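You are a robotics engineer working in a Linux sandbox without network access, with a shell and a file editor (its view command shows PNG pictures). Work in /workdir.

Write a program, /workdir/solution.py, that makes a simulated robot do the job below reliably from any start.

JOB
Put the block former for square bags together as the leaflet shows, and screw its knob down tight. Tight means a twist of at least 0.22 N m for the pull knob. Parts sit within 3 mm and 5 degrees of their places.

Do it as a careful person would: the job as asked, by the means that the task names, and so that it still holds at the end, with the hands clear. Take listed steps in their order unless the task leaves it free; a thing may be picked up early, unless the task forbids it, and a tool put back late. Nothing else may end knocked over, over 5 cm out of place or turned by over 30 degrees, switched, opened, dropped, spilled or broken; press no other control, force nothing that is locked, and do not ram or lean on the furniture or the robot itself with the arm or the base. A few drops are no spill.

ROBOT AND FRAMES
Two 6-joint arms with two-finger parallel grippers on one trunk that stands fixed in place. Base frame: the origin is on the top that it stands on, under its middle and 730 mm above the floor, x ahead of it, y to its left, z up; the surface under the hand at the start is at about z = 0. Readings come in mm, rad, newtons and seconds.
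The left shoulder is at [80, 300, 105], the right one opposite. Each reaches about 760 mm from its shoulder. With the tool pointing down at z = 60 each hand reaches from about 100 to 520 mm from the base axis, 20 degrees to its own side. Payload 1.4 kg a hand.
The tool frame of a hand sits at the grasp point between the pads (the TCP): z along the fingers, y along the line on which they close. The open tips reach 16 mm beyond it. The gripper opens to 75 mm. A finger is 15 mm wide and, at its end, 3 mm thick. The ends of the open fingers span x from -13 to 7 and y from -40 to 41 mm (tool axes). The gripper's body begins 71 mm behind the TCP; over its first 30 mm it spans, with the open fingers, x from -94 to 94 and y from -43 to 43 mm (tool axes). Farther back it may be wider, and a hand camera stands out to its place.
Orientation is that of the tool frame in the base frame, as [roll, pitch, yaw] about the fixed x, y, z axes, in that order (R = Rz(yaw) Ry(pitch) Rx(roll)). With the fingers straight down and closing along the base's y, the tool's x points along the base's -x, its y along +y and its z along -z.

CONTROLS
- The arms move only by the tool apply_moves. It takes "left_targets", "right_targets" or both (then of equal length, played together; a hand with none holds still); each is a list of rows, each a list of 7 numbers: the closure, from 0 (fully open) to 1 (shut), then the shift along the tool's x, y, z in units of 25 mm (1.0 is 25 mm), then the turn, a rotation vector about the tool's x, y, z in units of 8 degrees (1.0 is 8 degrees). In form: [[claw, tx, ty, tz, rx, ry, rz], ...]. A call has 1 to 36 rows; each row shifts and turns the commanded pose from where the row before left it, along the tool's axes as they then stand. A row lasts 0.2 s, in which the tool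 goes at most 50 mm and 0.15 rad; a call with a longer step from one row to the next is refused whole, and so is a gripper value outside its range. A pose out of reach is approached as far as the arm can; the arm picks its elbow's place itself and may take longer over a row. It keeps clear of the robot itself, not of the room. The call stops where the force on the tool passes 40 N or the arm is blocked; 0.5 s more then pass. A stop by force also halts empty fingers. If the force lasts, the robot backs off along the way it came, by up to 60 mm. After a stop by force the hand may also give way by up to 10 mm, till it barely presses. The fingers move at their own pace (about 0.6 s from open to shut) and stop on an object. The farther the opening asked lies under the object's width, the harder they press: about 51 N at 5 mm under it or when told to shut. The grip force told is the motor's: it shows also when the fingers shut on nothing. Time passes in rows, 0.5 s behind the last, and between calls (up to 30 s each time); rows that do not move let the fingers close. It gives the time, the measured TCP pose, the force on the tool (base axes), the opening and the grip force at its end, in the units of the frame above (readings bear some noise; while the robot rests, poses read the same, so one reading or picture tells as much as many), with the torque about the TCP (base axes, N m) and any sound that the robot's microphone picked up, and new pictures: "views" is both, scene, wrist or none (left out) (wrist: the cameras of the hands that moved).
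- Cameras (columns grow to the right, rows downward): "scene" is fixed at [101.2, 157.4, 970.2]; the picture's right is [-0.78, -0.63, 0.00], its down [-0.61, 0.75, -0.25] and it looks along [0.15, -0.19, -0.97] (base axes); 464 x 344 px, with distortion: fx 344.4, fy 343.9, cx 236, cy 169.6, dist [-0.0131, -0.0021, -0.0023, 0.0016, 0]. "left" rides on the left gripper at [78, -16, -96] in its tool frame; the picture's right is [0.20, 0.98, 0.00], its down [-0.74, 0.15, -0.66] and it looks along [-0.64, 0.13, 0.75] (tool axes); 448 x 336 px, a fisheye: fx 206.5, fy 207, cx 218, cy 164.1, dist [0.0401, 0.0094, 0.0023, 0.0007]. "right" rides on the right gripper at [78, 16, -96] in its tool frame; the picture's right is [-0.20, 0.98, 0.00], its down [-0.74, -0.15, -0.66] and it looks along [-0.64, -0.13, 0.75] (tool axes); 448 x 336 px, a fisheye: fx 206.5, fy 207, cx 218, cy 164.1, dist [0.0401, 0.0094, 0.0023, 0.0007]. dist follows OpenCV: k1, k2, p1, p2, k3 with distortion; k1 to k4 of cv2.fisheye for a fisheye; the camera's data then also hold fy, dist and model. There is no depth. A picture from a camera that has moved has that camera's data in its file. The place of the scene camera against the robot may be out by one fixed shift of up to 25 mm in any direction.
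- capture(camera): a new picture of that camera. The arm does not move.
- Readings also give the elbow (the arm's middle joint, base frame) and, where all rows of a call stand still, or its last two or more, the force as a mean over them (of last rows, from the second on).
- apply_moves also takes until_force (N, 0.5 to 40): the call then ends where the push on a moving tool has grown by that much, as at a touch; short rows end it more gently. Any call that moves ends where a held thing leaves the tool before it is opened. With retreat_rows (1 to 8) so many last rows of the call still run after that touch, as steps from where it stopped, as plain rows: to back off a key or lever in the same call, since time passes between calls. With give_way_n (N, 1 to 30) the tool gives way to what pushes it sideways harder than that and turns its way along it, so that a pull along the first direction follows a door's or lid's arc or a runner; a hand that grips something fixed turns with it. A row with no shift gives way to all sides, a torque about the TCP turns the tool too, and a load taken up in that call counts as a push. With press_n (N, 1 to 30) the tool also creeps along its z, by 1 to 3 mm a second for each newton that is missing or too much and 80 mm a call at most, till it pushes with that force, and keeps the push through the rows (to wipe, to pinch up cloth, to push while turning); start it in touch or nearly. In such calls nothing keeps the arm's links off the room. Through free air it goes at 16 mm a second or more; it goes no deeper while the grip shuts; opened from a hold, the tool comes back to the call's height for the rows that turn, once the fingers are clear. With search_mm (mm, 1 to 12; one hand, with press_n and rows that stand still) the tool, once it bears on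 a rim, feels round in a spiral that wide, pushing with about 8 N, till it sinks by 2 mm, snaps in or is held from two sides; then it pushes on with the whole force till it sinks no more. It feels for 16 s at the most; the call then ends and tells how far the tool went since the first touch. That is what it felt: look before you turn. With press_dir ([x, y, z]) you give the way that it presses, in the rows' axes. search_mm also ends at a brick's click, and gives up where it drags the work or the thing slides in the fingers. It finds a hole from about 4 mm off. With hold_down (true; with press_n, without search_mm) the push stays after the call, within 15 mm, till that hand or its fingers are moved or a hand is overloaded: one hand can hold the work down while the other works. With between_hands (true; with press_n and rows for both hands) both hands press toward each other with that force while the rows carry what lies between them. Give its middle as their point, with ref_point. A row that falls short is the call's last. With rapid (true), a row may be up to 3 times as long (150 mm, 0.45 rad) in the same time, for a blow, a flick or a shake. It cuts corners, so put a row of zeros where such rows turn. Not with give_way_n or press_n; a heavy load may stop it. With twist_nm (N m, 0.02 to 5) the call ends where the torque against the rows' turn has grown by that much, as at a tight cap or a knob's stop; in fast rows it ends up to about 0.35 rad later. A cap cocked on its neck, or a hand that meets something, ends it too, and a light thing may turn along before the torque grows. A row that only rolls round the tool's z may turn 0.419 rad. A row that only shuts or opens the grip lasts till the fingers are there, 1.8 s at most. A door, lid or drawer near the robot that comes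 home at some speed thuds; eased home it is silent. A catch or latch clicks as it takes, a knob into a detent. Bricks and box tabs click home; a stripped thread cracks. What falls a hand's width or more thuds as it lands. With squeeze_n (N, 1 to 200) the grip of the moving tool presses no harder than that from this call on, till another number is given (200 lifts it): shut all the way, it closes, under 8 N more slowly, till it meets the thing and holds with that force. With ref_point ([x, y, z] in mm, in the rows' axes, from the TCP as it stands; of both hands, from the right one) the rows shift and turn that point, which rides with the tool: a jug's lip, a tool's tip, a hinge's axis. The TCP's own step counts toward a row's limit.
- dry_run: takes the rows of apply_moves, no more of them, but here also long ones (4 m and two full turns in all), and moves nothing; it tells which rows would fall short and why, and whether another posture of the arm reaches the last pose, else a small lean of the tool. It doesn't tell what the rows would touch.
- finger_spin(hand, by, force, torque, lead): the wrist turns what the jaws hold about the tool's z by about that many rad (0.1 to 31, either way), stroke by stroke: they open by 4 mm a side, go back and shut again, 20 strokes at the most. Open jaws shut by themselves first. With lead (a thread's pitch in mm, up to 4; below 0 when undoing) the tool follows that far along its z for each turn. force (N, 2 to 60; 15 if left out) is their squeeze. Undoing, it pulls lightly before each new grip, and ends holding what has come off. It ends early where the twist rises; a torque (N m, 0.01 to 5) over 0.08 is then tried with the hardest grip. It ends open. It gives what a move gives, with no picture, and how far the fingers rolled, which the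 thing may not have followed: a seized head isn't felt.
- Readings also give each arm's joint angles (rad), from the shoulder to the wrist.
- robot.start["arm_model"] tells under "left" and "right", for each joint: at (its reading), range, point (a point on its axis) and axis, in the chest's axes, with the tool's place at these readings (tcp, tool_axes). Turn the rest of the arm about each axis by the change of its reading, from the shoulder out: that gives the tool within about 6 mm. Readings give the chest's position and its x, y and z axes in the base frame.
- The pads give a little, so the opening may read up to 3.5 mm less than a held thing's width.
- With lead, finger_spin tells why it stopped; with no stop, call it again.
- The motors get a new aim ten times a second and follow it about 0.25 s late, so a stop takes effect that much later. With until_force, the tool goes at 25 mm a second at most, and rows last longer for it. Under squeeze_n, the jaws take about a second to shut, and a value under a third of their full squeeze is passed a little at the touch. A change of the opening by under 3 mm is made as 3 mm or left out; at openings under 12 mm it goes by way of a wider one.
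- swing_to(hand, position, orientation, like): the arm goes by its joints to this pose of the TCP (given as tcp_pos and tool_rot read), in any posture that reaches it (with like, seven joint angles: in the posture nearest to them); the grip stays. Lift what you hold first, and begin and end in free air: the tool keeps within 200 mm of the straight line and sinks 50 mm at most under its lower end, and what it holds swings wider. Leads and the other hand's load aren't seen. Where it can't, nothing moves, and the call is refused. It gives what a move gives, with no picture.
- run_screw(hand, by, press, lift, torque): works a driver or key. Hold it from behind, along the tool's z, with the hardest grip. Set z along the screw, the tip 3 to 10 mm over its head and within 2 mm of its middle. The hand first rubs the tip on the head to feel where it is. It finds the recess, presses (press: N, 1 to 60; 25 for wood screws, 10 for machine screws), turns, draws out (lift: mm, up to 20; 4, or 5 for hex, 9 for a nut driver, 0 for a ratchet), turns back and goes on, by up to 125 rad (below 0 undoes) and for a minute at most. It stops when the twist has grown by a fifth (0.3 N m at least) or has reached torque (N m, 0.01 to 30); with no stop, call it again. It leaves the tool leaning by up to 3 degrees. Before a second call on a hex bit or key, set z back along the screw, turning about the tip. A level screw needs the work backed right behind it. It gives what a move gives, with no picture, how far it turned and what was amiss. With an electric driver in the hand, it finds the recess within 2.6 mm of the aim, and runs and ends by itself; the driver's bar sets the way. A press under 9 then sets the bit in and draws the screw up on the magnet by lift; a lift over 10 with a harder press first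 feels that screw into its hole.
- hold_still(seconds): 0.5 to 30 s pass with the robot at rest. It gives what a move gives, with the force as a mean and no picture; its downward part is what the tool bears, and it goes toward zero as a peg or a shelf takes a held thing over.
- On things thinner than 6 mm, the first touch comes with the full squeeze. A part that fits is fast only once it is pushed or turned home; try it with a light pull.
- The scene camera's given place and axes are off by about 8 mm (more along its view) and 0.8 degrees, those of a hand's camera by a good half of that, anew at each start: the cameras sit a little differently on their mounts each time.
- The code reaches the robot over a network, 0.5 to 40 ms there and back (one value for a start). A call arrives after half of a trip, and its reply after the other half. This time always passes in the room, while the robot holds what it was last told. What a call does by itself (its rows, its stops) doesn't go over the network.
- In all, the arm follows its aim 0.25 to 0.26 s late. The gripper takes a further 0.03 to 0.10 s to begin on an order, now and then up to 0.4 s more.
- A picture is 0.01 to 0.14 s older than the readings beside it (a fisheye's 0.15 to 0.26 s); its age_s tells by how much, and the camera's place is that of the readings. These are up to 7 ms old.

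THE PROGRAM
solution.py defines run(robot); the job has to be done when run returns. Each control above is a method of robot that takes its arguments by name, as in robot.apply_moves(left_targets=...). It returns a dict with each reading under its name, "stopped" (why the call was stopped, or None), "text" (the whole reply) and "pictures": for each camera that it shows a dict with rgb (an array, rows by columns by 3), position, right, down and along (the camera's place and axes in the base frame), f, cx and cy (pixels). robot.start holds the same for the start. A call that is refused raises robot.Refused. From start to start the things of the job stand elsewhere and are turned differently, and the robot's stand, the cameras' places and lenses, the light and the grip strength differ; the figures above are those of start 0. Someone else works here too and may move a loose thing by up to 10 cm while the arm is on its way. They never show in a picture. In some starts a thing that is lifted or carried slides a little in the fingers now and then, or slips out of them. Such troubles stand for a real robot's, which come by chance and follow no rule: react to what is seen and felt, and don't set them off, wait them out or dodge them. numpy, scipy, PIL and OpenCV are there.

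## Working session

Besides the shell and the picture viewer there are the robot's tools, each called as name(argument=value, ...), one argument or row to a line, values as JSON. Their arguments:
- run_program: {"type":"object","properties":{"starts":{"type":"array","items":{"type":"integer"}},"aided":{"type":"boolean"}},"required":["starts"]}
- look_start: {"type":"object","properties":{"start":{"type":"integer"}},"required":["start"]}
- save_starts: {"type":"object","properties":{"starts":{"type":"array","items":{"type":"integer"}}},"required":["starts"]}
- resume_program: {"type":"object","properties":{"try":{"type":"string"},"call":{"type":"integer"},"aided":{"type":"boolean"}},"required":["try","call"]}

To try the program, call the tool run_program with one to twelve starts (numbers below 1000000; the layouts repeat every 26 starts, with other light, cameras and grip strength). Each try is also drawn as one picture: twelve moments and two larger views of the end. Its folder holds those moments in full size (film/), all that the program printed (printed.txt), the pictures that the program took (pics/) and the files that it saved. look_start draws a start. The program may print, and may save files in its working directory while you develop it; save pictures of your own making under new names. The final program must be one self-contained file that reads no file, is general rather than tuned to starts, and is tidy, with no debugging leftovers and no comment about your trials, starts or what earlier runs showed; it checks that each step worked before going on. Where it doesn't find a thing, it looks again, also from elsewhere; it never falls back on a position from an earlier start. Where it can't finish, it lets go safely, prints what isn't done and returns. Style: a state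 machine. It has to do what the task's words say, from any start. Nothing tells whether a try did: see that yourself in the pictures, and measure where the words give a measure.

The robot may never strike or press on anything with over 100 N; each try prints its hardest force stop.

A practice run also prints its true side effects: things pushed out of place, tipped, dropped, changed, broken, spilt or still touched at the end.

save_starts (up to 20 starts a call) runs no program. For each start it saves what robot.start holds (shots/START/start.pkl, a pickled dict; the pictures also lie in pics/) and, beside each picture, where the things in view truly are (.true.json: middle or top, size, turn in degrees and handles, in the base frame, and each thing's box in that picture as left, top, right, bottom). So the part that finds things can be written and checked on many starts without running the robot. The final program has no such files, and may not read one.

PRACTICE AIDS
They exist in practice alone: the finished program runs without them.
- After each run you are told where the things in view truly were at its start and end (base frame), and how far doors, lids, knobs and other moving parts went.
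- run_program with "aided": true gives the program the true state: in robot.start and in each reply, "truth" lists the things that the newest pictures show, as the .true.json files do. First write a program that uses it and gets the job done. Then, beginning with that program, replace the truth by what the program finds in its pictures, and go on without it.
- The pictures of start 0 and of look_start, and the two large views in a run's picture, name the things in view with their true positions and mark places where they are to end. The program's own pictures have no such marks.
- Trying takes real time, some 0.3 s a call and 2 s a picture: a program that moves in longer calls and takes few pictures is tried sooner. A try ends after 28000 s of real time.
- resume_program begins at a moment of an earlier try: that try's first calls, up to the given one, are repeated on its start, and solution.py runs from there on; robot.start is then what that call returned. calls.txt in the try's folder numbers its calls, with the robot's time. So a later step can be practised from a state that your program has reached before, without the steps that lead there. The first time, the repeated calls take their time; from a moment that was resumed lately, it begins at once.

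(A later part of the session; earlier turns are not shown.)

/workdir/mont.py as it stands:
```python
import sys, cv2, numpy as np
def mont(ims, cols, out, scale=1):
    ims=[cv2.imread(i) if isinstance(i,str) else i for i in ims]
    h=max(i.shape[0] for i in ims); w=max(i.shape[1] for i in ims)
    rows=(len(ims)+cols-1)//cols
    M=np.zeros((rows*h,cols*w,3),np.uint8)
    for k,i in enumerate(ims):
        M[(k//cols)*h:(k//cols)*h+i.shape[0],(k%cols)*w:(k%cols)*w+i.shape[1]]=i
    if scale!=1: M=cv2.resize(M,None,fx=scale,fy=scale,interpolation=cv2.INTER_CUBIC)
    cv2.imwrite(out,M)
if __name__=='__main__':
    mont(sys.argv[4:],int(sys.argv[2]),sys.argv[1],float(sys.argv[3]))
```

```bash
cd /workdir; cat > kin.py <<'E'
import numpy as np
from scipy.spatial.transform import Rotation as Rot
def rotv(v):
    a=np.linalg.norm(v)
    if a<1e-12: return np.eye(3)
    x,y,z=v/a;K=np.array([[0,-z,y],[z,0,-x],[-y,x,0]])
    return np.eye(3)+np.sin(a)*K+(1-np.cos(a))*K@K
def logr(R): return Rot.from_matrix(R).as_rotvec()
J=[0,1,3,4,5,6]
class Kin:
    def __init__(s,start,h):
        m=start['arm_model'][h]; c=np.array(start['chest position'])
        s.at=np.array(m['at'])[J]; s.rng=np.array(m['range'])[J]
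        s.pt=np.array(m['point'])[J]+c; s.ax=np.array(m['axis'])[J]; s.ax/=np.linalg.norm(s.ax,axis=1)[:,None]
        s.p0=np.array(m['tcp'])+c; s.R0=Rot.from_matrix(np.array(m['tool_axes']).T).as_matrix()
    def fk(s,q,jac=False):
        R=np.eye(3);t=np.zeros(3);P=[];A=[]
        for i in range(6):
            P.append(R@s.pt[i]+t);A.append(R@s.ax[i])
            Ri=rotv(s.ax[i]*(q[i]-s.at[i])); t=t+R@(s.pt[i]-Ri@s.pt[i]); R=R@Ri
        p=R@s.p0+t
        if jac:
            A=np.array(A);P=np.array(P)
            return p,R@s.R0,np.vstack([np.cross(A,p-P).T,A.T]),P
        return p,R@s.R0
    def ik(s,p,R,q=None):
        if q is None:
            q=s.at.copy(); d=p[:2]-s.pt[0,:2]; q[0]=np.arctan2(d[1],d[0])*s.ax[0,2]
        q=q.copy()
        for it in range(60):
            pp,RR,Jm,_=s.fk(q,True)
            e=np.r_[(p-pp)/200,logr(R@RR.T)]
            if np.linalg.norm(e)<1e-4: 
                q=(q-s.rng.mean(1)+np.pi)%(2*np.pi)-np.pi+s.rng.mean(1)
                return q
            Jm[:3]/=200
            d=np.linalg.solve(Jm.T@Jm+1e-3*np.eye(6),Jm.T@e)
            q+=d*min(1,0.5/np.abs(d).max())
        return None
    def margin(s,q):
        return -9 if q is None else np.min(np.minimum(q-s.rng[:,0],s.rng[:,1]-q))
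def down(yaw=0,pitch=0):
    return Rot.from_euler('z',yaw,degrees=True).as_matrix()@Rot.from_euler('y',-pitch,degrees=True).as_matrix()@np.diag([-1.,1,-1])
E
python3 - <<'E'
import pickle,numpy as np
from kin import *
st=pickle.load(open('shots/0/start.pkl','rb'));L=pickle.load(open('runs/004_start0/log.pkl','rb'))
for h in('left','right'):
    k=Kin(st,h)
    for r in L:
        p,R=k.fk(np.array(r[h+'_joint angles'])[J])
        print(h,np.round(p-r[h+'_tcp_pos'],1),np.round(np.degrees(logr(R@Rot.from_euler('xyz',r[h+'_tool_rot']).as_matrix().T)),1),r[h+'_joint angles'])
k=Kin(st,'left')
for pitch in(0,10,20,30,45,60):
    print('pitch',pitch)
    for r in range(150,701,50):
        zs=[z for z in range(0,420,10) if k.margin(k.ik(np.array([60+r,300,z]),down(0,pitch)))>0.04]
        print('  ',r,(zs[0],zs[-1]) if zs else None,end='')
    print()
E
```

```text
left [-0.3 -0.1 -0.6] [-0.   0.1 -0.1] [0.01, 0.442, 0.0, 1.18, 1.522, 1.56, 0.012]
left [-0.5 -0.3 -0.6] [-0.   0.1 -0. ] [0.168, 0.485, 0.0, 0.976, 1.529, 1.574, 0.152]
left [-0.  -0.  -0.3] [ 0.   0.  -0.1] [0.244, 0.543, 0.0, 0.867, 1.531, 1.606, 0.229]
left [ 0.2  0.  -0.6] [ 0.   0.1 -0. ] [0.466, 0.744, 0.0, 0.707, 1.316, 1.759, 0.426]
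left [0.2 0.3 0.2] [-0.1 -0.   0.1] [0.541, 0.942, 0.0, 0.332, 1.457, 1.789, 0.499]
left [-0.3  0.2 -0.5] [ 0.1 -0.1  0.1] [0.482, 0.846, 0.0, 0.482, 1.522, 1.751, 0.482]
left [-0.1 -0.2 -0.2] [ 0.  -0.1 -0. ] [0.482, 0.845, 0.0, 0.487, 1.52, 1.747, 0.48]
left [-0.3 -0.2 -0.6] [ 0.1 -0.   0. ] [0.482, 0.845, 0.0, 0.489, 1.52, 1.747, 0.48]
left [-0.3 -0.5 -0.6] [-0.  0. -0.] [0.482, 0.845, 0.0, 0.489, 1.52, 1.745, 0.48]
left [-0.3 -0.6 -0.7] [-0.  0. -0.] [0.482, 0.845, 0.0, 0.489, 1.52, 1.745, 0.48]
left [-0.2 -0.5 -0.7] [-0.  0. -0.] [0.482, 0.845, 0.0, 0.489, 1.52, 1.745, 0.48]
right [ 0.1  0.1 -0.5] [-0. -0.  0.] [0.009, 0.447, 0.0, 1.286, 1.426, 1.56, 0.014]
right [ 0.1  0.2 -0.5] [-0. -0.  0.] [0.009, 0.447, 0.0, 1.286, 1.426, 1.56, 0.014]
right [ 0.1  0.1 -0.5] [-0. -0.  0.] [0.009, 0.447, 0.0, 1.286, 1.426, 1.56, 0.014]
right [ 0.1  0.2 -0.5] [-0. -0.  0.] [0.009, 0.447, 0.0, 1.286, 1.426, 1.56, 0.014]
right [ 0.1  0.2 -0.5] [-0.   0.   0.2] [0.009, 0.447, 0.0, 1.286, 1.426, 1.56, 0.014]
right [ 0.1  0.1 -0.5] [-0.  0.  0.] [0.009, 0.447, 0.0, 1.286, 1.426, 1.56, 0.014]
right [ 0.1 -0.1 -0.2] [ 0.  0. -0.] [0.01, 0.45, 0.0, 1.18, 1.51, 1.56, 0.014]
right [ 0.4 -0.3 -0. ] [ 0.  -0.1 -0.1] [0.164, 0.515, 0.0, 0.953, 1.532, 1.576, 0.15]
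right [-0.1  0.  -0.2] [-0.  0.  0.] [0.218, 0.602, 0.0, 0.733, 1.539, 1.616, 0.208]
right [-0.4 -0.1 -0.4] [-0.1  0.1  0. ] [0.447, 0.71, 0.0, 0.764, 1.278, 1.751, 0.401]
right [-0.4  0.1 -0.8] [-0.   0.1  0. ] [0.311, 0.571, 0.0, 1.051, 1.14, 1.74, 0.323]
pitch 0
   150 (0, 150)   200 (0, 160)   250 (0, 160)   300 (0, 150)   350 (0, 130)   400 (0, 100)   450 (0, 40)   500 None   550 None   600 None   650 None   700 None
pitch 10
   150 (0, 180)   200 (0, 200)   250 (0, 200)   300 (0, 200)   350 (0, 190)   400 (0, 160)   450 (0, 120)   500 (0, 40)   550 None   600 None   650 None   700 None
pitch 20
   150 (0, 210)   200 (0, 230)   250 (0, 250)   300 (0, 250)   350 (0, 240)   400 (0, 220)   450 (0, 190)   500 (0, 130)   550 (0, 20)   600 None   650 None   700 None
pitch 30
   150 (0, 250)   200 (0, 280)   250 (0, 290)   300 (0, 290)   350 (0, 290)   400 (0, 270)   450 (0, 240)   500 (0, 200)   550 (0, 130)   600 (0, 10)   650 None   700 None
pitch 45
   150 (0, 320)   200 (0, 350)   250 (0, 360)   300 (0, 370)   350 (0, 360)   400 (0, 350)   450 (0, 320)   500 (0, 290)   550 (0, 240)   600 (0, 170)   650 (0, 60)   700 None
pitch 60
   150 (120, 400)   200 (50, 410)   250 (40, 410)   300 (0, 410)   350 (0, 410)   400 (0, 410)   450 (0, 400)   500 (0, 370)   550 (0, 330)   600 (0, 280)   650 (0, 210)   700 (0, 90)
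```

```bash
cd /workdir; cat > dev.py <<'E'
import numpy as np, pickle, time
from kin import *
CAM={'left':np.array([78,-16,-96.]),'right':np.array([78,16,-96.])}
class Arm:
    def __init__(s,robot,h,log):
        s.robot=robot;s.h=h;s.k=Kin(robot.start,h);s.log=log;s.upd(robot.start);s.cp,s.cR=s.p.copy(),s.R.copy();s.claw=0
    def upd(s,r):
        s.r=r;s.p=np.array(r[s.h+'_tcp_pos']);s.R=Rot.from_euler('xyz',r[s.h+'_tool_rot']).as_matrix();s.q=np.array(r[s.h+'_joint angles'])[J];s.f=np.array(r[s.h+'_force'])
    def play(s,poses,**kw):
        rows=[]
        for p,R in poses:
            rows.append([float(x) for x in [s.claw,*(s.cR.T@(p-s.cp)/25),*(np.degrees(logr(s.cR.T@R))/8)]]);s.cp,s.cR=p,R
        for i in range(0,len(rows),36):
            r=s.robot.apply_moves(**{s.h+'_targets':rows[i:i+36]},**kw);s.upd(r)
            if r['stopped'] or 'reach' in r['text']: print('!!',r['stopped'],[l for l in r['text'].split('\n') if 'reach' in l])
    def jmove(s,q1,**kw):
        q0=s.k.ik(s.cp,s.cR,s.q)
        for n in range(1,200):
            P=[s.k.fk(q0+(q1-q0)*i/n) for i in range(n+1)]
            if all(np.linalg.norm(a[0]-b[0])<40 and np.linalg.norm(logr(a[1].T@b[1]))<0.13 for a,b in zip(P,P[1:])): break
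        s.play(P[1:],**kw)
    def line(s,p,R=None,step=30,**kw):
        p=np.array(p,float);R=s.cR if R is None else R
        rv=logr(R@s.cR.T);n=int(max(1,np.ceil(np.linalg.norm(p-s.cp)/step),np.ceil(np.linalg.norm(rv)/0.12)))
        s.play([(s.cp+(p-s.cp)*i/n,rotv(rv*i/n)@s.cR) for i in range(1,n+1)],**kw)
    def goto(s,p,R):
        q=s.k.ik(np.array(p,float),R)
        if s.k.margin(q)<0.02: print('unreach',p,q);return False
        s.jmove(q);s.err();return True
    def err(s,tag=''):
        q=s.k.ik(s.cp,s.cR,s.q)
        print(tag,s.h,np.round(s.cp),'err',np.round(s.p-s.cp,1),np.round(np.degrees(logr(s.R@s.cR.T)),1),'dq',np.round((s.q-q)*1000),s.f)
    def snap(s,tag,cam=None):
        s.robot.hold_still(seconds=0.5)
        c=s.robot.capture(camera=cam or s.h)
        s.log.append(dict(tag=tag,h=s.h,pic=c['pictures'][cam or s.h],p=s.p,R=s.R,q=s.q,truth=c.get('truth'),r={k:v for k,v in s.r.items() if k!='pictures'}))
E
cat > solution.py <<'E'
import sys; sys.path.insert(0,'/workdir')
from dev import *
def run(robot):
    log=[];L=Arm(robot,'left',log);R=Arm(robot,'right',log)
    for a in (L,R):
        s=1 if a is L else -1
        a.goto([390,300*s,240],down(0,30))
    L.goto([480,130,230],down(-15,38));L.snap('leaf')
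    L.goto([520,90,200],down(-15,38));L.snap('leaf')
    L.goto([510,90,140],down(-15,30));L.snap('leaf')
    L.goto([510,10,200],down(-20,40));L.snap('leaf')
    L.goto([500,10,140],down(-20,38));L.snap('leaf')
    L.goto([390,250,240],down(0,30))
    R.goto([520,-170,200],down(5,33));R.snap('leaf')
    R.goto([520,-80,200],down(10,38));R.snap('leaf')
    R.goto([510,-90,140],down(10,30));R.snap('leaf')
    R.goto([510,-170,140],down(5,30));R.snap('leaf')
    R.goto([390,-250,240],down(0,30))
    R.goto([330,-80,230],down(80,45))
    L.goto([330,80,230],down(0,25));R.snap('grip')
    L.goto([330,80,230],down(-90,25));R.snap('grip');L.snap('grip')
    L.claw=1;L.line(L.cp);L.snap('shut');R.snap('grip')
    L.claw=0.5;L.line(L.cp);L.snap('half');print(L.r['text'])
    L.claw=0
    L.goto([330,250,230],down(0,25))
    r=robot.swing_to(hand='right',position=[330,-250,230],orientation=[float(x) for x in Rot.from_matrix(down(20,25)).as_euler('xyz')]);print(r['text'])
    R.upd(r);R.cp=np.array([330,-250,230.]);R.cR=down(20,25);R.err()
    for j in range(6):
        q0=R.k.ik(R.cp,R.cR)
        for d in (60,0,-10,-20,-30,-60,0):
            q=q0.copy();q[j]+=d/1000;R.jmove(q);R.err(f'j{j} {d}')
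    pickle.dump(log,open('log.pkl','wb'))
E
```

```text
(no output)
```

run_program(
  starts=[26],
)

```text
start 26: the program ran to its end; ended at 75 s after 91 calls; force stops 0; side effects: none; picture: runs/005_start26/film.png
truly, at the start (base frame, mm): former sole middle [186.0, -58.0, 63.0], turned -83.0 degrees; core block middle [280.0, -177.0, 50.0], turned 150.0 degrees; filler block middle [274.0, 230.0, 50.0], turned 112.0 degrees; gusset block middle [350.0, 202.0, 50.0], turned -175.0 degrees; filler block middle [291.0, -5.0, 50.0], turned 29.0 degrees; gusset block middle [366.0, -283.0, 50.0], turned -76.0 degrees; cover plate middle [475.0, -171.0, 6.0], turned -176.0 degrees; pull knob middle [493.0, 184.0, 18.0], turned 100.0 degrees; banded white bag stack middle [660.0, 510.0, 19.0], turned 2.0 degrees; leaflet middle [661.0, -37.0, 133.0], turned -89.0 degrees
truly, at the end (base frame, mm): former sole middle [186.0, -58.0, 63.0], turned -83.0 degrees; core block middle [280.0, -177.0, 50.0], turned 150.0 degrees; filler block middle [274.0, 230.0, 50.0], turned 112.0 degrees; gusset block middle [350.0, 202.0, 50.0], turned -175.0 degrees; filler block middle [291.0, -5.0, 50.0], turned 29.0 degrees; gusset block middle [366.0, -283.0, 50.0], turned -76.0 degrees; cover plate middle [475.0, -171.0, 6.0], turned -176.0 degrees; pull knob middle [493.0, 184.0, 18.0], turned 100.0 degrees; leaflet middle [661.0, -37.0, 133.0], turned -89.0 degrees
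0.  230.] err [1.9 1.5 5.4] [ 0.3 -1.4  0.2] dq [ 1. -7. -9. -8. -2. -2.] [0.7 0.2 2.6]
j3 60 right [ 316. -252.  227.] err [5.1 1.5 5.3] [ 0.5 -2.2  0.2] dq [  1.  -7.  -9. -23.  -4.  -2.] [ 1.9 -0.1  3. ]
j3 0 right [ 330. -250.  230.] err [-5.2  0.1  2.6] [0.  0.5 0.2] dq [ 1. -7. -7. 22. -2. -2.] [-0.3 -0.7  1.5]
j3 -10 right [ 332. -250.  231.] err [-4.8 -0.4  2.8] [0.1 0.4 0. ] dq [-1. -7. -7. 19. -4. -0.] [-1.6 -0.8 -0.4]
j3 -20 right [ 335. -249.  231.] err [-5.3  0.1  2.4] [0.1 0.5 0.2] dq [ 1. -7. -7. 21. -4. -2.] [-1.3 -0.5 -0.1]
j3 -30 right [ 337. -249.  232.] err [-4.1  0.4  2.6] [0.1 0.3 0.2] dq [ 1. -7. -7. 17. -2. -0.] [ 0.  -1.4  0.6]
j3 -60 right [ 344. -248.  234.] err [-5.8  0.   2. ] [0.1 0.7 0.3] dq [ 1. -7. -7. 24. -2. -0.] [-1.5 -0.3 -0.4]
j3 0 right [ 330. -250.  230.] err [2.2 1.3 4.5] [ 0.4 -1.2  0.2] dq [  1.  -7.  -7. -10.  -4.  -0.] [-0.8 -0.2  0.2]
j4 60 right [ 332. -260.  230.] err [1.2 3.5 3.9] [ 1.  -1.   0.5] dq [  1.  -7.  -6.  -8. -19.  -2.] [ 1.1 -1.   2.3]
j4 0 right [ 330. -250.  230.] err [ 2.1 -3.1  3.9] [-0.8 -1.2 -0.4] dq [-1. -7. -6. -6. 18. -2.] [-0.3 -0.9  0.9]
j4 -10 right [ 330. -248.  230.] err [ 2.  -2.1  3.8] [-0.5 -1.2 -0.2] dq [-1. -7. -6. -6. 13. -2.] [0.3 0.1 2. ]
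j4 -20 right [ 329. -247.  230.] err [ 2.  -1.7  3.9] [-0.5 -1.1 -0.3] dq [-1. -5. -7. -6. 11. -2.] [-0.9  0.1  0.2]
j4 -30 right [ 329. -245.  230.] err [ 2.  -2.1  3.8] [-0.7 -1.2 -0.2] dq [ 1. -5. -7. -6. 17. -2.] [-0.5 -0.7  0.9]
j4 -60 right [ 328. -240.  231.] err [ 2.  -2.1  3.8] [-0.7 -1.3 -0.3] dq [-1. -5. -6. -6. 16. -2.] [ 0.4 -0.1  1.7]
j4 0 right [ 330. -250.  230.] err [1.1 3.3 3.9] [ 1.  -0.9  0.4] dq [ -1.  -5.  -6.  -6. -18.  -0.] [ 1.5 -0.4  0.6]
j5 60 right [ 329. -247.  230.] err [1.5 1.3 3.8] [ 0.2 -1.2  1.1] dq [ -1.  -7.  -6.  -6.  -8. -17.] [ 0.8 -0.6  2.6]
j5 0 right [ 330. -250.  230.] err [1.3 1.5 3.7] [ 0.9 -0.9 -0.7] dq [-2. -5. -6. -6. -8. 14.] [0.6 0.9 2.2]
j5 -10 right [ 330. -250.  230.] err [1.3 1.4 3.7] [ 0.9 -0.8 -0.6] dq [-2. -5. -6. -6. -8. 13.] [0.5 1.3 1.9]
j5 -20 right [ 330. -251.  230.] err [1.2 1.4 3.6] [ 0.8 -0.9 -0.4] dq [-2. -5. -6. -6. -9.  9.] [1.4 1.  1.5]
j5 -30 right [ 330. -251.  230.] err [1.  1.7 3.6] [ 0.9 -0.9 -0.7] dq [-2. -5. -6. -6. -8. 16.] [0.  0.3 0.7]
j5 -60 right [ 331. -252.  230.] err [0.9 1.7 3.5] [ 0.9 -0.8 -0.8] dq [-2. -5. -6. -6. -8. 14.] [0.  0.7 1.7]
j5 0 right [ 330. -250.  230.] err [1.6 0.  3.8] [ 0.  -1.1  1.2] dq [ -2.  -5.  -6.  -6.  -8. -23.] [ 1.8 -0.4  1.5]
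```

```bash
cd /workdir; grep -v '^j[345]' runs/005_start26/printed.txt | grep -v -E '^(left_|right_|chest)' | cut -c1-150; python3 - <<'E'
import pickle,cv2,numpy as np
from mont import mont
L=pickle.load(open('runs/005_start26/log.pkl','rb'))
b=lambda e:cv2.cvtColor(e['pic']['rgb'],cv2.COLOR_RGB2BGR)
mont([cv2.rotate(b(e),cv2.ROTATE_180) for e in L if e['tag']=='leaf'],3,'tmp/a.png',1.3)
mont([b(e) for e in L if e['tag']!='leaf'],3,'tmp/b.png',1.3)
E
```

```text
 left [390. 300. 240.] err [-2.6 -3.7  2.7] [-0.6  0.6 -0.2] dq [  7.   5. -19.  24.  -7.   9.] [ 3.6 -0.5  5.1]
 right [ 390. -300.  240.] err [-0.6  2.7  1.2] [ 0.7  0.6 -0.2] dq [  2.   9. -15.  17.  -9.  10.] [2.9 0.3 4.3]
 left [480. 130. 230.] err [-6.2  1.  -1.8] [ 0.2  1.3 -0.9] dq [ -1.  -6.   5.  22. -13.  -8.] [-4.7  1.9 -2.8]
 left [520.  90. 200.] err [-6.7  2.9 -4.1] [ 0.4  1.6 -1.1] dq [ -4.  -9.  19.  15. -19. -14.] [-8.3  4.3 -6.5]
 left [510.  90. 140.] err [-1.1  3.6  8.1] [ 0.5 -0.5 -0.1] dq [ -2.  -9. -16.  22.   8. -10.] [ 1.3 -0.2  1.8]
 left [510.  10. 200.] err [-1.6 -1.5 10.7] [-1.4 -1.2 -0.9] dq [ -0. -29.  20. -22. -17.  -6.] [-8.8  7.1 -6. ]
 left [500.  10. 140.] err [ -5.9   6.3 -24.4] [ 2.9  4.1 -0.5] dq [ -4.  48. -15.  54.  -6. -11.] [ 9.7 -6.9  2.3]
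 left [390. 250. 240.] err [ 8.4 -2.6  4.5] [ 0.2 -1.7  0.7] dq [  9.  15. -24. -16.  20.  17.] [ 4.1 -1.8  5.7]
 right [ 520. -170.  200.] err [-8.7 -0.9 -1.8] [0.1 1.4 1.2] dq [ -2. -19.  29.  12. -19. -15.] [-8.1 -3.3 -6.6]
 right [520. -80. 200.] err [-9.6 -2.   0.9] [-0.1  1.4  1.4] dq [ -2. -24.  24.  19. -23. -15.] [-9.8 -5.8 -5.5]
 right [510. -90. 140.] err [-3.2 -2.8  7.1] [-0.5 -0.4  0.4] dq [  1. -18.   4.  12.   8. -10.] [-0.2  0.6  1.9]
 right [ 510. -170.  140.] err [-0.6 -0.7 -5.9] [-0.9  1.1 -1.1] dq [  3.  21. -15.  21.  18.  17.] [7.8 2.9 3.6]
 right [ 390. -250.  240.] err [7.9 3.7 4.4] [ 0.1 -2.1 -0.7] dq [ 11.   3. -10. -28.  15.  17.] [2.7 2.1 5.1]
 right [330. -80. 230.] err [ 2.1 -4.5 -5.3] [-1.5  1.7 -2.1] dq [-7. 14. -5. 16. 21. 23.] [5.4 0.7 4.3]
 left [330.  80. 230.] err [-1.4 -2.7 -1.6] [-0.9  0.3 -2.1] dq [ -1. -12.  23. -27. -28. -33.] [-4.1  4.8 -5.4]
unreach [330, 80, 230] [ 0.61224241  0.24248018  1.11897247  1.51838633  1.21768472 -0.91161424]
t: 39.9
left joints allow a turn about the tool's z of: [2.967, -1.396]
 left [330. 250. 230.] err [-0.6  0.2  1.4] [0.5 0.6 1.8] dq [  9.  15. -22.  23.  24.  35.] [ 2.1 -1.7  4. ]
t: 43.5
 right [ 330. -250.  230.] err [ 5.9  7.  -5. ] [ 1.1 -0.5  4.3] dq [  3.   9.  17. -32. -48. -60.] [-1.1  0.4 -3.5]
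j0 60 right [ 327. -234.  230.] err [ 1.4  0.5 -5.8] [0.1 0.8 0.6] dq [ -5.   9.  15. -10.  -9. -11.] [-0.5 -0.8 -3.2]
j0 0 right [ 330. -250.  230.] err [ 0.8  3.  -5.9] [-0.1  0.8  0.8] dq [  8.   9.  14. -10.  -4.  -6.] [-1.   0.1 -4.7]
j0 -10 right [ 330. -253.  230.] err [ 1.2  1.5 -6. ] [0.  0.8 0.5] dq [  2.   9.  14. -10.  -4.  -4.] [ 0.5  0.7 -2.7]
j0 -20 right [ 331. -255.  230.] err [ 1.5  2.3 -4.9] [-0.   0.6  0.7] dq [ 7. 10. 10. -8. -2. -4.] [-1.8 -0.1 -4.5]
j0 -30 right [ 331. -258.  230.] err [ 1.4  2.1 -4.6] [-0.   0.6  0.6] dq [ 5. 10. 10. -8. -4. -4.] [-1.7  1.  -3.4]
j0 -60 right [ 333. -266.  230.] err [ 1.7  2.2 -4.8] [0.  0.6 0.5] dq [  7.   9.  10. -10.  -2.  -2.] [-1.2  1.  -2.8]
j0 0 right [ 330. -250.  230.] err [ 2.1 -1.9 -4.9] [ 0.   0.5 -0.2] dq [-11.   9.  10.  -8.  -4.  -6.] [ 0.4 -0.8 -2.2]
j1 60 right [ 337. -249.  215.] err [-0.8 -2.1  2.6] [ 0.2 -0.9 -0.2] dq [ -9. -16.   7.  -6.  -4.  -4.] [ 0.  -0.8 -0.3]
j1 0 right [ 330. -250.  230.] err [ 1.6 -0.5 -3.8] [0.1 0.4 0.1] dq [ -4.   5.  10. -10.  -4.  -6.] [ 1.  -0.7  0.1]
j1 -10 right [ 329. -250.  233.] err [ 2.2 -0.7 -5.5] [0.  0.8 0.1] dq [ -6.  12.  10. -10.  -4.  -6.] [ 0.1 -0.8 -1.7]
j1 -20 right [ 327. -250.  235.] err [ 2.7 -0.4 -6.5] [-0.1  0.9  0.1] dq [ -4.  15.  12. -10.  -4.  -6.] [ 0.2 -0.1 -2.3]
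j1 -30 right [ 326. -251.  238.] err [ 2.2 -0.6 -5.6] [-0.   0.7  0.1] dq [ -4.  11.  12. -10.  -4.  -6.] [ 1.1 -0.9 -1.3]
j1 -60 right [ 322. -251.  245.] err [ 2.4 -0.4 -5.8] [-0.1  0.8  0.1] dq [ -4.  11.  14. -10.  -4.  -6.] [ 0.  -1.  -2.7]
j1 0 right [ 330. -250.  230.] err [-1.  -0.8  0.6] [ 0.2 -0.6  0.1] dq [ -4. -12.  10.  -8.  -4.  -6.] [-0.3 -0.8 -0.6]
j2 60 right [ 321. -251.  213.] err [2.  0.1 5. ] [ 0.3 -1.3  0.3] dq [ -1.  -7. -10.  -8.  -4.  -6.] [ 1.1 -1.7  1.2]
j2 0 right [ 330. -250.  230.] err [-2.1  0.2 -3.2] [0.  0.2 0.4] dq [ 1. -9. 21. -8. -4. -4.] [-2.6 -0.6 -3.8]
j2 -10 right [ 331. -250.  233.] err [-1.1  0.2 -0.9] [ 0.2 -0.2  0.3] dq [-1. -9. 13. -8. -4. -4.] [-3.9 -0.4 -4.7]
j2 -20 right [ 333. -250.  236.] err [-1.5  0.4 -2.2] [0.1 0.1 0.3] dq [ 1. -7. 16. -8. -4. -4.] [-2.5 -0.5 -3.6]
j2 -30 right [ 334. -249.  239.] err [-1.3 -0.  -2.7] [0.1 0.1 0.2] dq [-1. -7. 17. -8. -4. -4.] [-2.5 -1.2 -5. ]
j2 -60 right [ 338. -249.  248.] err [-0.8  0.8 -0.1] [ 0.2 -0.3  0.3] dq [ 1. -7.  9. -8. -4. -4.] [-3.7 -0.7 -4.5]
j2 0 right [ 330. -250.  230.] err [1.9 1.5 5.4] [ 0.3 -1.4  0.2] dq [ 1. -7. -9. -8. -2. -2.] [0.7 0.2 2.6]
```

View /workdir/tmp/a.png

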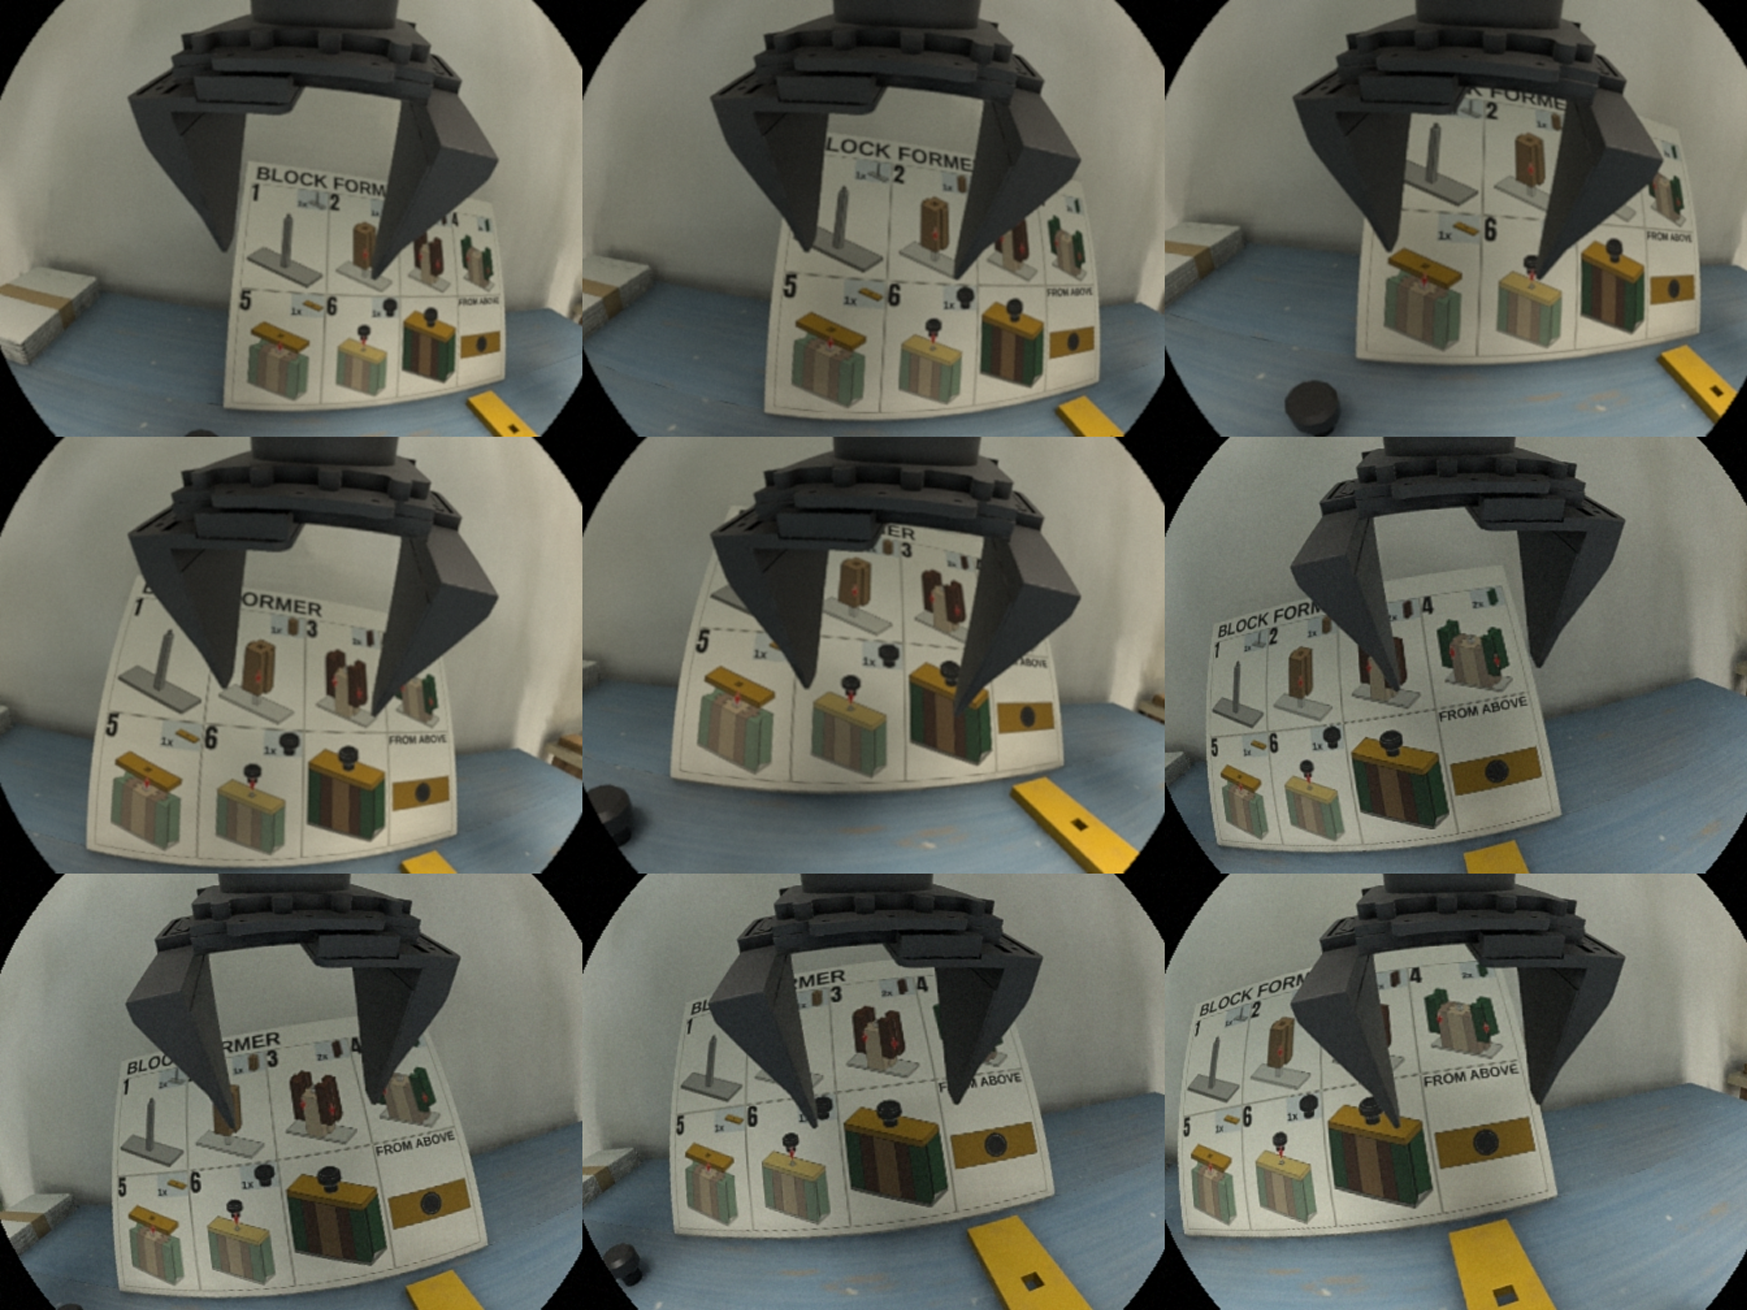

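View /workdir/tmp/b.png

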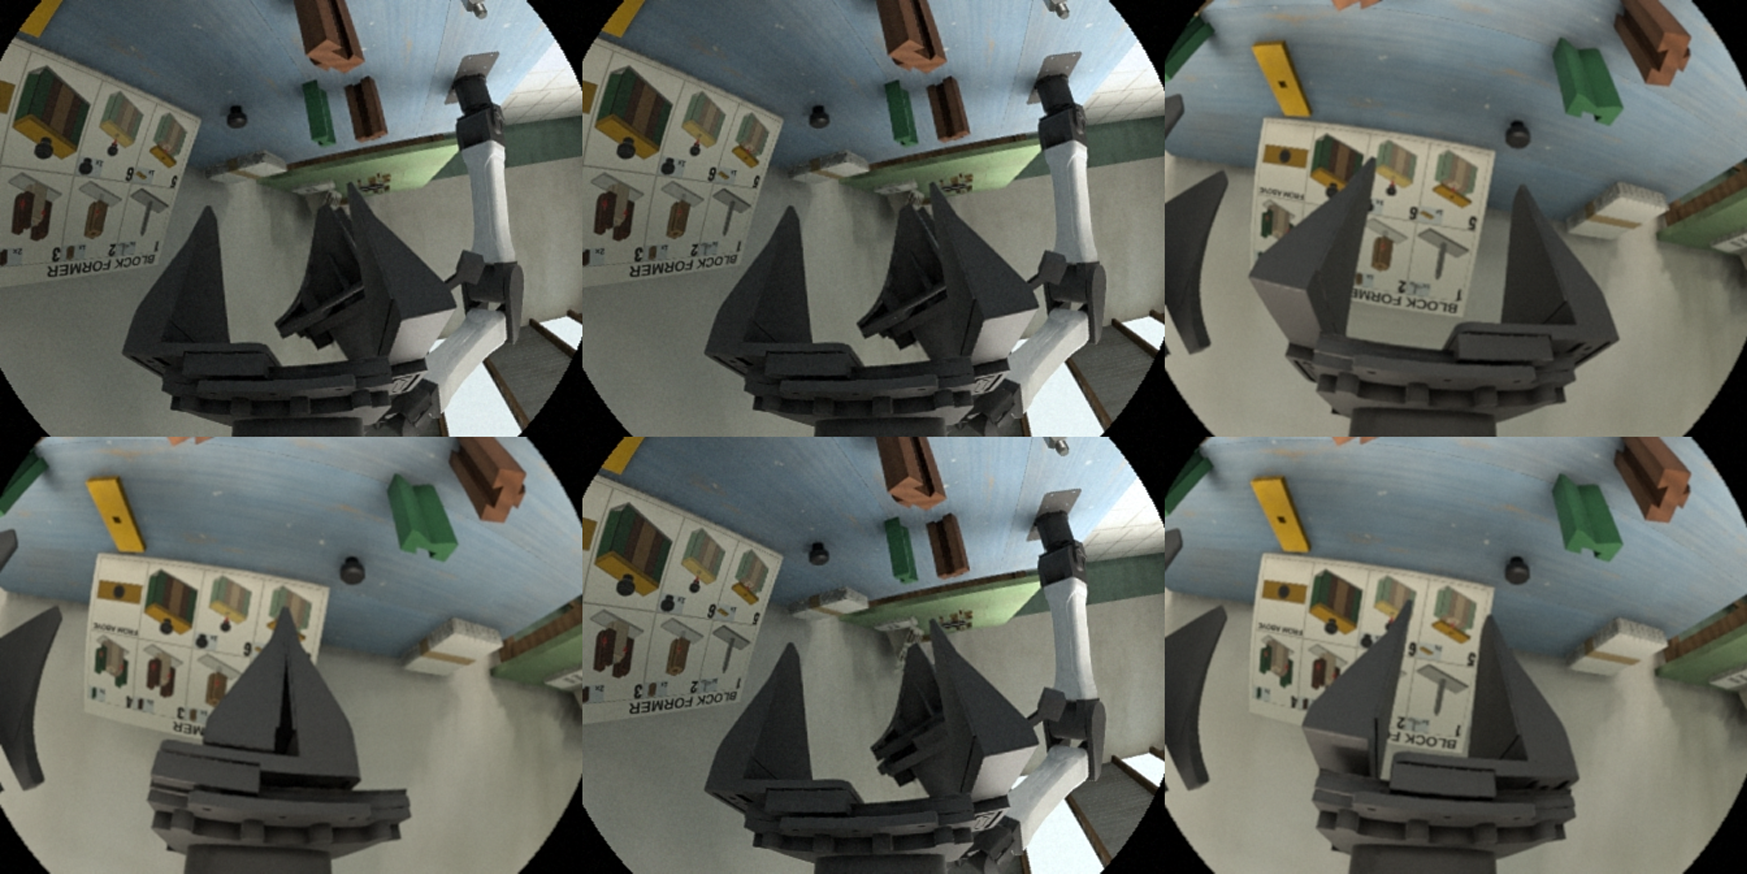

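```bash
cd /workdir; cat >> dev.py <<'E'
def box_pts(x,y,z,s=12):
    g=[np.linspace(a,b,int(np.ceil((b-a)/s))+1) for a,b in (x,y,z)]
    return np.stack(np.meshgrid(*g),-1).reshape(-1,3)
def hand_pts():
    P=[]
    for z in np.arange(16,-75,-8):
        t=(16-z)/87
        for sg in(1,-1):
            P.append(box_pts((-13-70*t,7),sorted((37*sg,(41+30*t)*sg)),(z,z)))
    P.append(box_pts((-94,5),(-50,50),(-150,-71)));P.append(box_pts((0,96),(-35,35),(-120,-78)))
    return np.vstack(P)
HP=hand_pts()
def clear(p,R,things):
    W=HP@R.T+p;d=W[:,2].min()
    for t in things:
        a=np.radians(t['yaw']);Rz=rotv(np.array([0,0,a]));l=np.abs((W-t['centre'])@Rz)-np.array(t['size'])/2
        d=min(d,np.linalg.norm(np.maximum(l,0),axis=1).min())
    return d
def view_pose(h,target,az,el,dist,off):
    # camera at dist from target, seen from elevation el; target appears off degrees above the tool z axis
    d=np.array([np.cos(np.radians(el))*np.cos(np.radians(az)),np.cos(np.radians(el))*np.sin(np.radians(az)),-np.sin(np.radians(el))])
    R=down(az,90-el-off)
    return np.array(target)-d*dist-R@CAM[h],R
E
cat > solution.py <<'E'
import sys; sys.path.insert(0,'/workdir')
from dev import *
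def run(robot):
    log=[];L=Arm(robot,'left',log);R=Arm(robot,'right',log);T=robot.start['truth']
    for a in (L,R):
        s=1 if a is L else -1
        a.goto([330,300*s,240],down(0,30))
    rng=np.random.default_rng(0)
    for t in T:
        if t['name'] in('leaflet','banded white bag stack'):continue
        c=np.array(t['centre']);a=L if c[1]>0 else R
        rad=np.degrees(np.arctan2(c[1]-a.k.pt[0,1],c[0]-60))
        top=np.array([c[0],c[1],t['foot_top_z'][1]])
        for tgt,el,offs in((top,88,(4,8,12)),(top,75,(5,10,15)),(top,55,(5,10,20)),(c,45,(10,20)),(c,25,(10,20)),(c,35,(10,20))):
            best=None
            for dist in range(55,230,10):
                for k in range(12):
                    az=rad+rng.uniform(-90,90);off=rng.choice(offs)
                    if tgt is c and t['size'][2]>50 and dist<110: continue
                    p,Rm=view_pose(a.h,tgt,az,el,dist,off)
                    if min(clear(p+[0,0,z],Rm,T) for z in(0,30,60))<18: continue
                    q=a.k.ik(p,Rm)
                    if a.k.margin(q)<0.08: continue
                    hi=None
                    for pit in (0,10,20,30,40):
                        R2=rotv(-Rm[:,1]*np.radians(pit))@Rm;p2=np.array([p[0],p[1],max(190,p[2])])
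                        if a.k.margin(a.k.ik(p2,R2))>0.05 and clear(p2,R2,T)>20 and clear((p+p2)/2,rotv(-Rm[:,1]*np.radians(pit/2))@Rm,T)>15: hi=(p2,R2);break
                    if hi: best=(p,Rm,hi,dist);break
                if best:break
            if not best: print('none',t['name'],el);continue
            p,Rm,hi,dist=best
            a.goto(*hi);a.jmove(a.k.ik(p,Rm));a.snap((t['name'],el,dist,t));a.jmove(a.k.ik(*hi))
        a.goto([330,300*(1 if a is L else -1),240],down(0,30))
    pickle.dump(log,open('log.pkl','wb'))
E
```

```text
(no output)
```

run_program(
  starts=[13],
  aided=true,
)

```text
start 13: the program ran to its end; ended at 258 s after 250 calls; force stops 0; side effects: none; picture: runs/006_start13/film.png
truly, at the start (base frame, mm): former sole middle [224.0, 202.0, 63.0], turned -9.0 degrees; core block middle [229.0, 64.0, 50.0], turned 8.0 degrees; filler block middle [227.0, -70.0, 50.0], turned 60.0 degrees; gusset block middle [309.0, 352.0, 50.0], turned 0.0 degrees; filler block middle [324.0, 13.0, 50.0], turned -16.0 degrees; gusset block middle [207.0, -225.0, 50.0], turned 83.0 degrees; cover plate middle [396.0, -210.0, 6.0], turned -142.0 degrees; pull knob middle [454.0, 173.0, 18.0], turned 53.0 degrees; leaflet middle [653.0, -45.0, 133.0], turned -93.0 degrees; banded white bag stack middle [660.0, 510.0, 19.0], turned 2.0 degrees
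truly, at the end (base frame, mm): former sole middle [224.0, 202.0, 63.0], turned -9.0 degrees; core block middle [229.0, 64.0, 50.0], turned 8.0 degrees; filler block middle [227.0, -70.0, 50.0], turned 60.0 degrees; gusset block middle [309.0, 352.0, 50.0], turned 1.0 degrees; filler block middle [324.0, 13.0, 50.0], turned -16.0 degrees; gusset block middle [207.0, -225.0, 50.0], turned 83.0 degrees; cover plate middle [396.0, -210.0, 6.0], turned -142.0 degrees; pull knob middle [454.0, 173.0, 18.0], turned 53.0 degrees; banded white bag stack middle [660.0, 510.0, 19.0], turned 2.0 degrees; leaflet middle [653.0, -45.0, 133.0], turned -93.0 degrees
-249.  190.] err [-56.9 -11.2  76.2] [ 0.2 15.  71.9] dq [ -360.  -368.   -21.   -50. -1056. -1467.] [1.5 0.1 3.5]
 right [ 411. -272.  190.] err [-28.9  10.9  72.8] [-0.5 11.6 72.8] dq [ -166.  -277.   -10.  -179.  -721. -1429.] [-3.7 -1.2 -4.2]
!! None ['right hand out of reach, approached as far as the arm can: row 3 (row 3: joint 4 at its end (1 is at the shoulder); short by 3.0 mm and 0.035 rad)']
 right [ 330. -300.  240.] err [51.4  6.9 38. ] [-8.8  4.1 22.1] dq [  61.  341. -513.  253.  -18. -358.] [-4.9  0.5 -6.2]
 left [489. 237. 190.] err [ -7.4 181.4  49.9] [-2.9  1.3  8.4] dq [-467.   37. -274.  101. -168. -318.] [-5.6 -0.4 -5.3]
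!! None ['left hand out of reach, approached as far as the arm can: row 5 (row 5: joint 4 at its end (1 is at the shoulder); short by 21.0 mm and 0.122 rad)']
 left [492. 236. 190.] err [-13.6 155.3  91.5] [10.7 -9.3 10.5] dq [-296. -117. -127.   -4.  137. -209.] [-3.  -1.5 -2.8]
!! None ['left hand out of reach, approached as far as the arm can: row 5 (row 5: joint 4 at its end (1 is at the shoulder); short by 3.0 mm and 0.07 rad)']
 left [457.  88. 190.] err [  2.6 275.4  67.9] [ 34.7  37.8 123.1] dq [-250. -161. -304.   70. 1503. 1867.] [-2.9 -0.2 -1.3]
!! None ['left hand out of reach, approached as far as the arm can: row 3 (row 3: joint 4 at its end (1 is at the shoulder); short by 26.0 mm and 0.122 rad)']
!! None ['left hand out of reach, approached as far as the arm can: row 4 (row 4: joint 4 at its end (1 is at the shoulder); short by 8.0 mm and 0.122 rad)']
 left [477. 237. 190.] err [-23.4 107.3 141.8] [ -6.2  -2.5 -17.9] dq [-371. -102. -470.  131. -401. -676.] [-5.5  0.1 -7.2]
!! None ['left hand out of reach, approached as far as the arm can: row 3 (row 3: joint 4 at its end (1 is at the shoulder); short by 3.0 mm and 0.052 rad)']
 left [511. 167. 190.] err [-58.8 156.5 135.6] [-7.7  6.9 49.7] dq [-294.  115. -843.  857.  274.  528.] [ 1.7 -1.3  3. ]
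!! None ['left hand out of reach, approached as far as the arm can: row 1 (row 1: joint 4 at its end (1 is at the shoulder); short by 6.0 mm and 0.122 rad)']
 left [489. 226. 190.] err [-39.5  98.  135.8] [ -9.9   2.  -15.3] dq [-382.   -1. -636.  428. -501. -500.] [ 1.8 -1.3  2.9]
!! None ['left hand out of reach, approached as far as the arm can: row 1 (row 1: joint 4 at its end (1 is at the shoulder); short by 19.0 mm and 0.087 rad)']
 left [330. 300. 240.] err [114.1  32.4  81.8] [-4.9 -7.9 26.2] dq [ -66.  555. -936.  272.  141.  379.] [-6.1 -2.  -7.9]
```

```bash
cd /workdir; head -24 runs/006_start13/printed.txt | cut -c1-220; python3 - <<'E'
import pickle,cv2,numpy as np
from mont import mont
L=pickle.load(open('runs/006_start13/log.pkl','rb'))
b=lambda e:cv2.cvtColor(e['pic']['rgb'],cv2.COLOR_RGB2BGR)
print(len(L),[(i,e['tag'][:3]) for i,e in enumerate(L)])
mont([b(e) for e in L[:18]],6,'tmp/a.png',0.6)
E
```

```text
 left [330. 300. 240.] err [-3.1 -2.8  3.1] [-0.9  0.3  0.1] dq [  3.  -1. -14.  19.  -9.  12.] [-0.4 -1.7  3.7]
 right [ 330. -300.  240.] err [-4.3  2.9  2.5] [0.8 0.4 0.2] dq [  2.  -5.  -9.  21. -11.   7.] [ 2.1 -0.6  3.2]
 left [235. 137. 190.] err [ 3.6 -0.   5.7] [-1.  -1.4  2.2] dq [ -7. -13. -10. -13.  11.  30.] [0.5 1.2 2.6]
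 left [235. 142. 190.] err [0.7 2.6 2.7] [ 1.6 -0.1  1.1] dq [  8.  11. -20.  20.  28.  23.] [ 1.6 -3.6  4. ]
 left [292. 151. 190.] err [-1.8 -1.5 -0.4] [ 0.6  0.7 -2.2] dq [  4.  14. -14.  22. -14. -33.] [ 4.2 -2.2  3. ]
 left [222. 227. 190.] err [ 4.1 -0.5  6.8] [-0.1 -1.3  1.6] dq [ 14.  -1. -17. -12.  27.  35.] [-0.9 -1.5  2.2]
 left [171. 253. 190.] err [2.3 6.9 2.4] [1.4 0.4 2.2] dq [ 38.  -1. -11. -40.  64.  66.] [-0.1  0.1  2.4]
!! None ["left hand out of reach, approached as far as the arm can: row 1 (row 1: the arm would meet the robot's body; short by 23.0 mm and 0.0 rad)"]
 left [195. 229. 190.] err [-7.  -1.2 14.9] [ 1.5  2.  -3.4] dq [  5.  51. -95.  79. -40. -42.] [ 0.1  1.8 -3.8]
 left [330. 300. 240.] err [ 2.3  0.9 20.6] [ 0.5 -0.6  1.4] dq [   7.   35. -115.   69.   22.   23.] [-3.  -0.2 -5. ]
 left [237.  -8. 190.] err [ 1.9  1.2 22.9] [-0.1 -0.3  1.6] dq [  -4.   28. -134.   95.    9.   22.] [-3.6  5.7 -6.4]
 left [208.   7. 190.] err [ 4.9 -4.  19.6] [ 1.  -0.5  2.2] dq [   3.   52. -146.   89.   24.   41.] [ 3.2 -5.   4.4]
 left [235. -16. 190.] err [-2.3 -1.5 18.2] [ 0.9  0.5 -2.3] dq [   5.   49. -137.  119.  -13.  -37.] [ 3.3 -4.8  3.7]
 left [229.  81. 190.] err [-1.4 -0.5 22.5] [ 1.1  1.2 -2. ] dq [  -5.   38. -129.  104.  -26.  -34.] [ 2.1 -2.3  4.3]
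 left [200. 101. 190.] err [-3.4  1.9 21.7] [0.1 1.9 0.2] dq [  -6.   31. -117.  111.  -23.   24.] [ 0.3 -0.4  2.8]
 left [206.  75. 190.] err [-2.2 -0.6 18. ] [-0.2  1.3 -2.8] dq [ -6. -12. -70.  32. -26. -73.] [ 1.2  4.3 -5. ]
 left [330. 300. 240.] err [-0.2 -0.7 11.9] [0.  2.4 1.9] dq [   9.   60. -112.   96.   21.   35.] [ 0.2 -0.3 -2.6]
 right [ 283. -119.  190.] err [-5.2  4.1 -2.9] [0.6 1.6 3.1] dq [  6.  -7.  15. -19. -34. -51.] [-2.9 -4.2 -6. ]
 right [ 294. -101.  190.] err [-3.2 -5.8 -1.6] [-1.2 -0.7 -1.9] dq [  5. -17.  27.   4.  28.  34.] [-4.6 -3.4 -4. ]
 right [ 298. -110.  190.] err [-1.1  1.3 -1.4] [-0.1  1.9  0.7] dq [ -6.  19. -19.  18. -24. -15.] [4.5 4.4 3.8]
 right [223. -86. 190.] err [-4.6  0.6 -1.7] [-0.1  1.7  0. ] dq [  1.   9.  -7.  19. -24.  12.] [0.9 2.9 3.6]
 right [199. -96. 190.] err [-4.6  0.1 -3.4] [-0.6  2.2  0. ] dq [ -1.  14. -14.  34. -30.  25.] [0.9 2.6 2.8]
 right [204. -83. 190.] err [ 3.2  2.8 -0.5] [-0.4 -1.3  2. ] dq [  3.  -9.  21. -44.  20. -47.] [-0.5 -3.6 -3.1]
 right [ 330. -300.  240.] err [ -5.   -3.4 -10.2] [-0.6  2.6 -3.1] dq [ 2.  9. 23. 14. 36. 45.] [ 0.2  0.  -1.7]
48 [(0, ('former sole', 88, 105)), (1, ('former sole', 75, 75)), (2, ('former sole', 55, 55)), (3, ('former sole', 45, 195)), (4, ('former sole', 25, 215)), (5, ('former sole', 35, 195)), (6, ('core block', 88, 105)), (7, ('core block', 75, 105)), (8, ('core block', 55, 65)), (9, ('core block', 45, 175)), (10, ('core block', 25, 185)), (11, ('core block', 35, 175)), (12, ('filler block', 88, 55)), (13, ('filler block', 75, 55)), (14, ('filler block', 55, 55)), (15, ('filler block', 45, 175)), (16, ('filler block', 25, 175)), (17, ('filler block', 35, 175)), (18, ('gusset block', 88, 55)), (19, ('gusset block', 75, 55)), (20, ('gusset block', 55, 55)), (21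, ('gusset block', 45, 115)), (22, ('gusset block', 25, 175)), (23, ('gusset block', 35, 175)), (24, ('filler block', 88, 65)), (25, ('filler block', 75, 55)), (26, ('filler block', 55, 55)), (27, ('filler block', 45, 175)), (28, ('filler block', 25, 175)), (29, ('filler block', 35, 175)), (30, ('gusset block', 88, 55)), (31, ('gusset block', 75, 55)), (32, ('gusset block', 55, 55)), (33, ('gusset block', 45, 115)), (34, ('gusset block', 25, 195)), (35, ('gusset block', 35, 175)), (36, ('cover plate', 88, 135)), (37, ('cover plate', 75, 115)), (38, ('cover plate', 55, 85)), (39, ('cover plate', 45, 105)), (40, ('cover plate', 25, 95)), (41, ('cover plate', 35, 75)), (42, ('pull knob', 88, 105)), (43, ('pull knob', 75, 85)), (44, ('pull knob', 55, 55)), (45, ('pull knob', 45, 75)), (46, ('pull knob', 25, 75)), (47, ('pull knob', 35, 75))]
```

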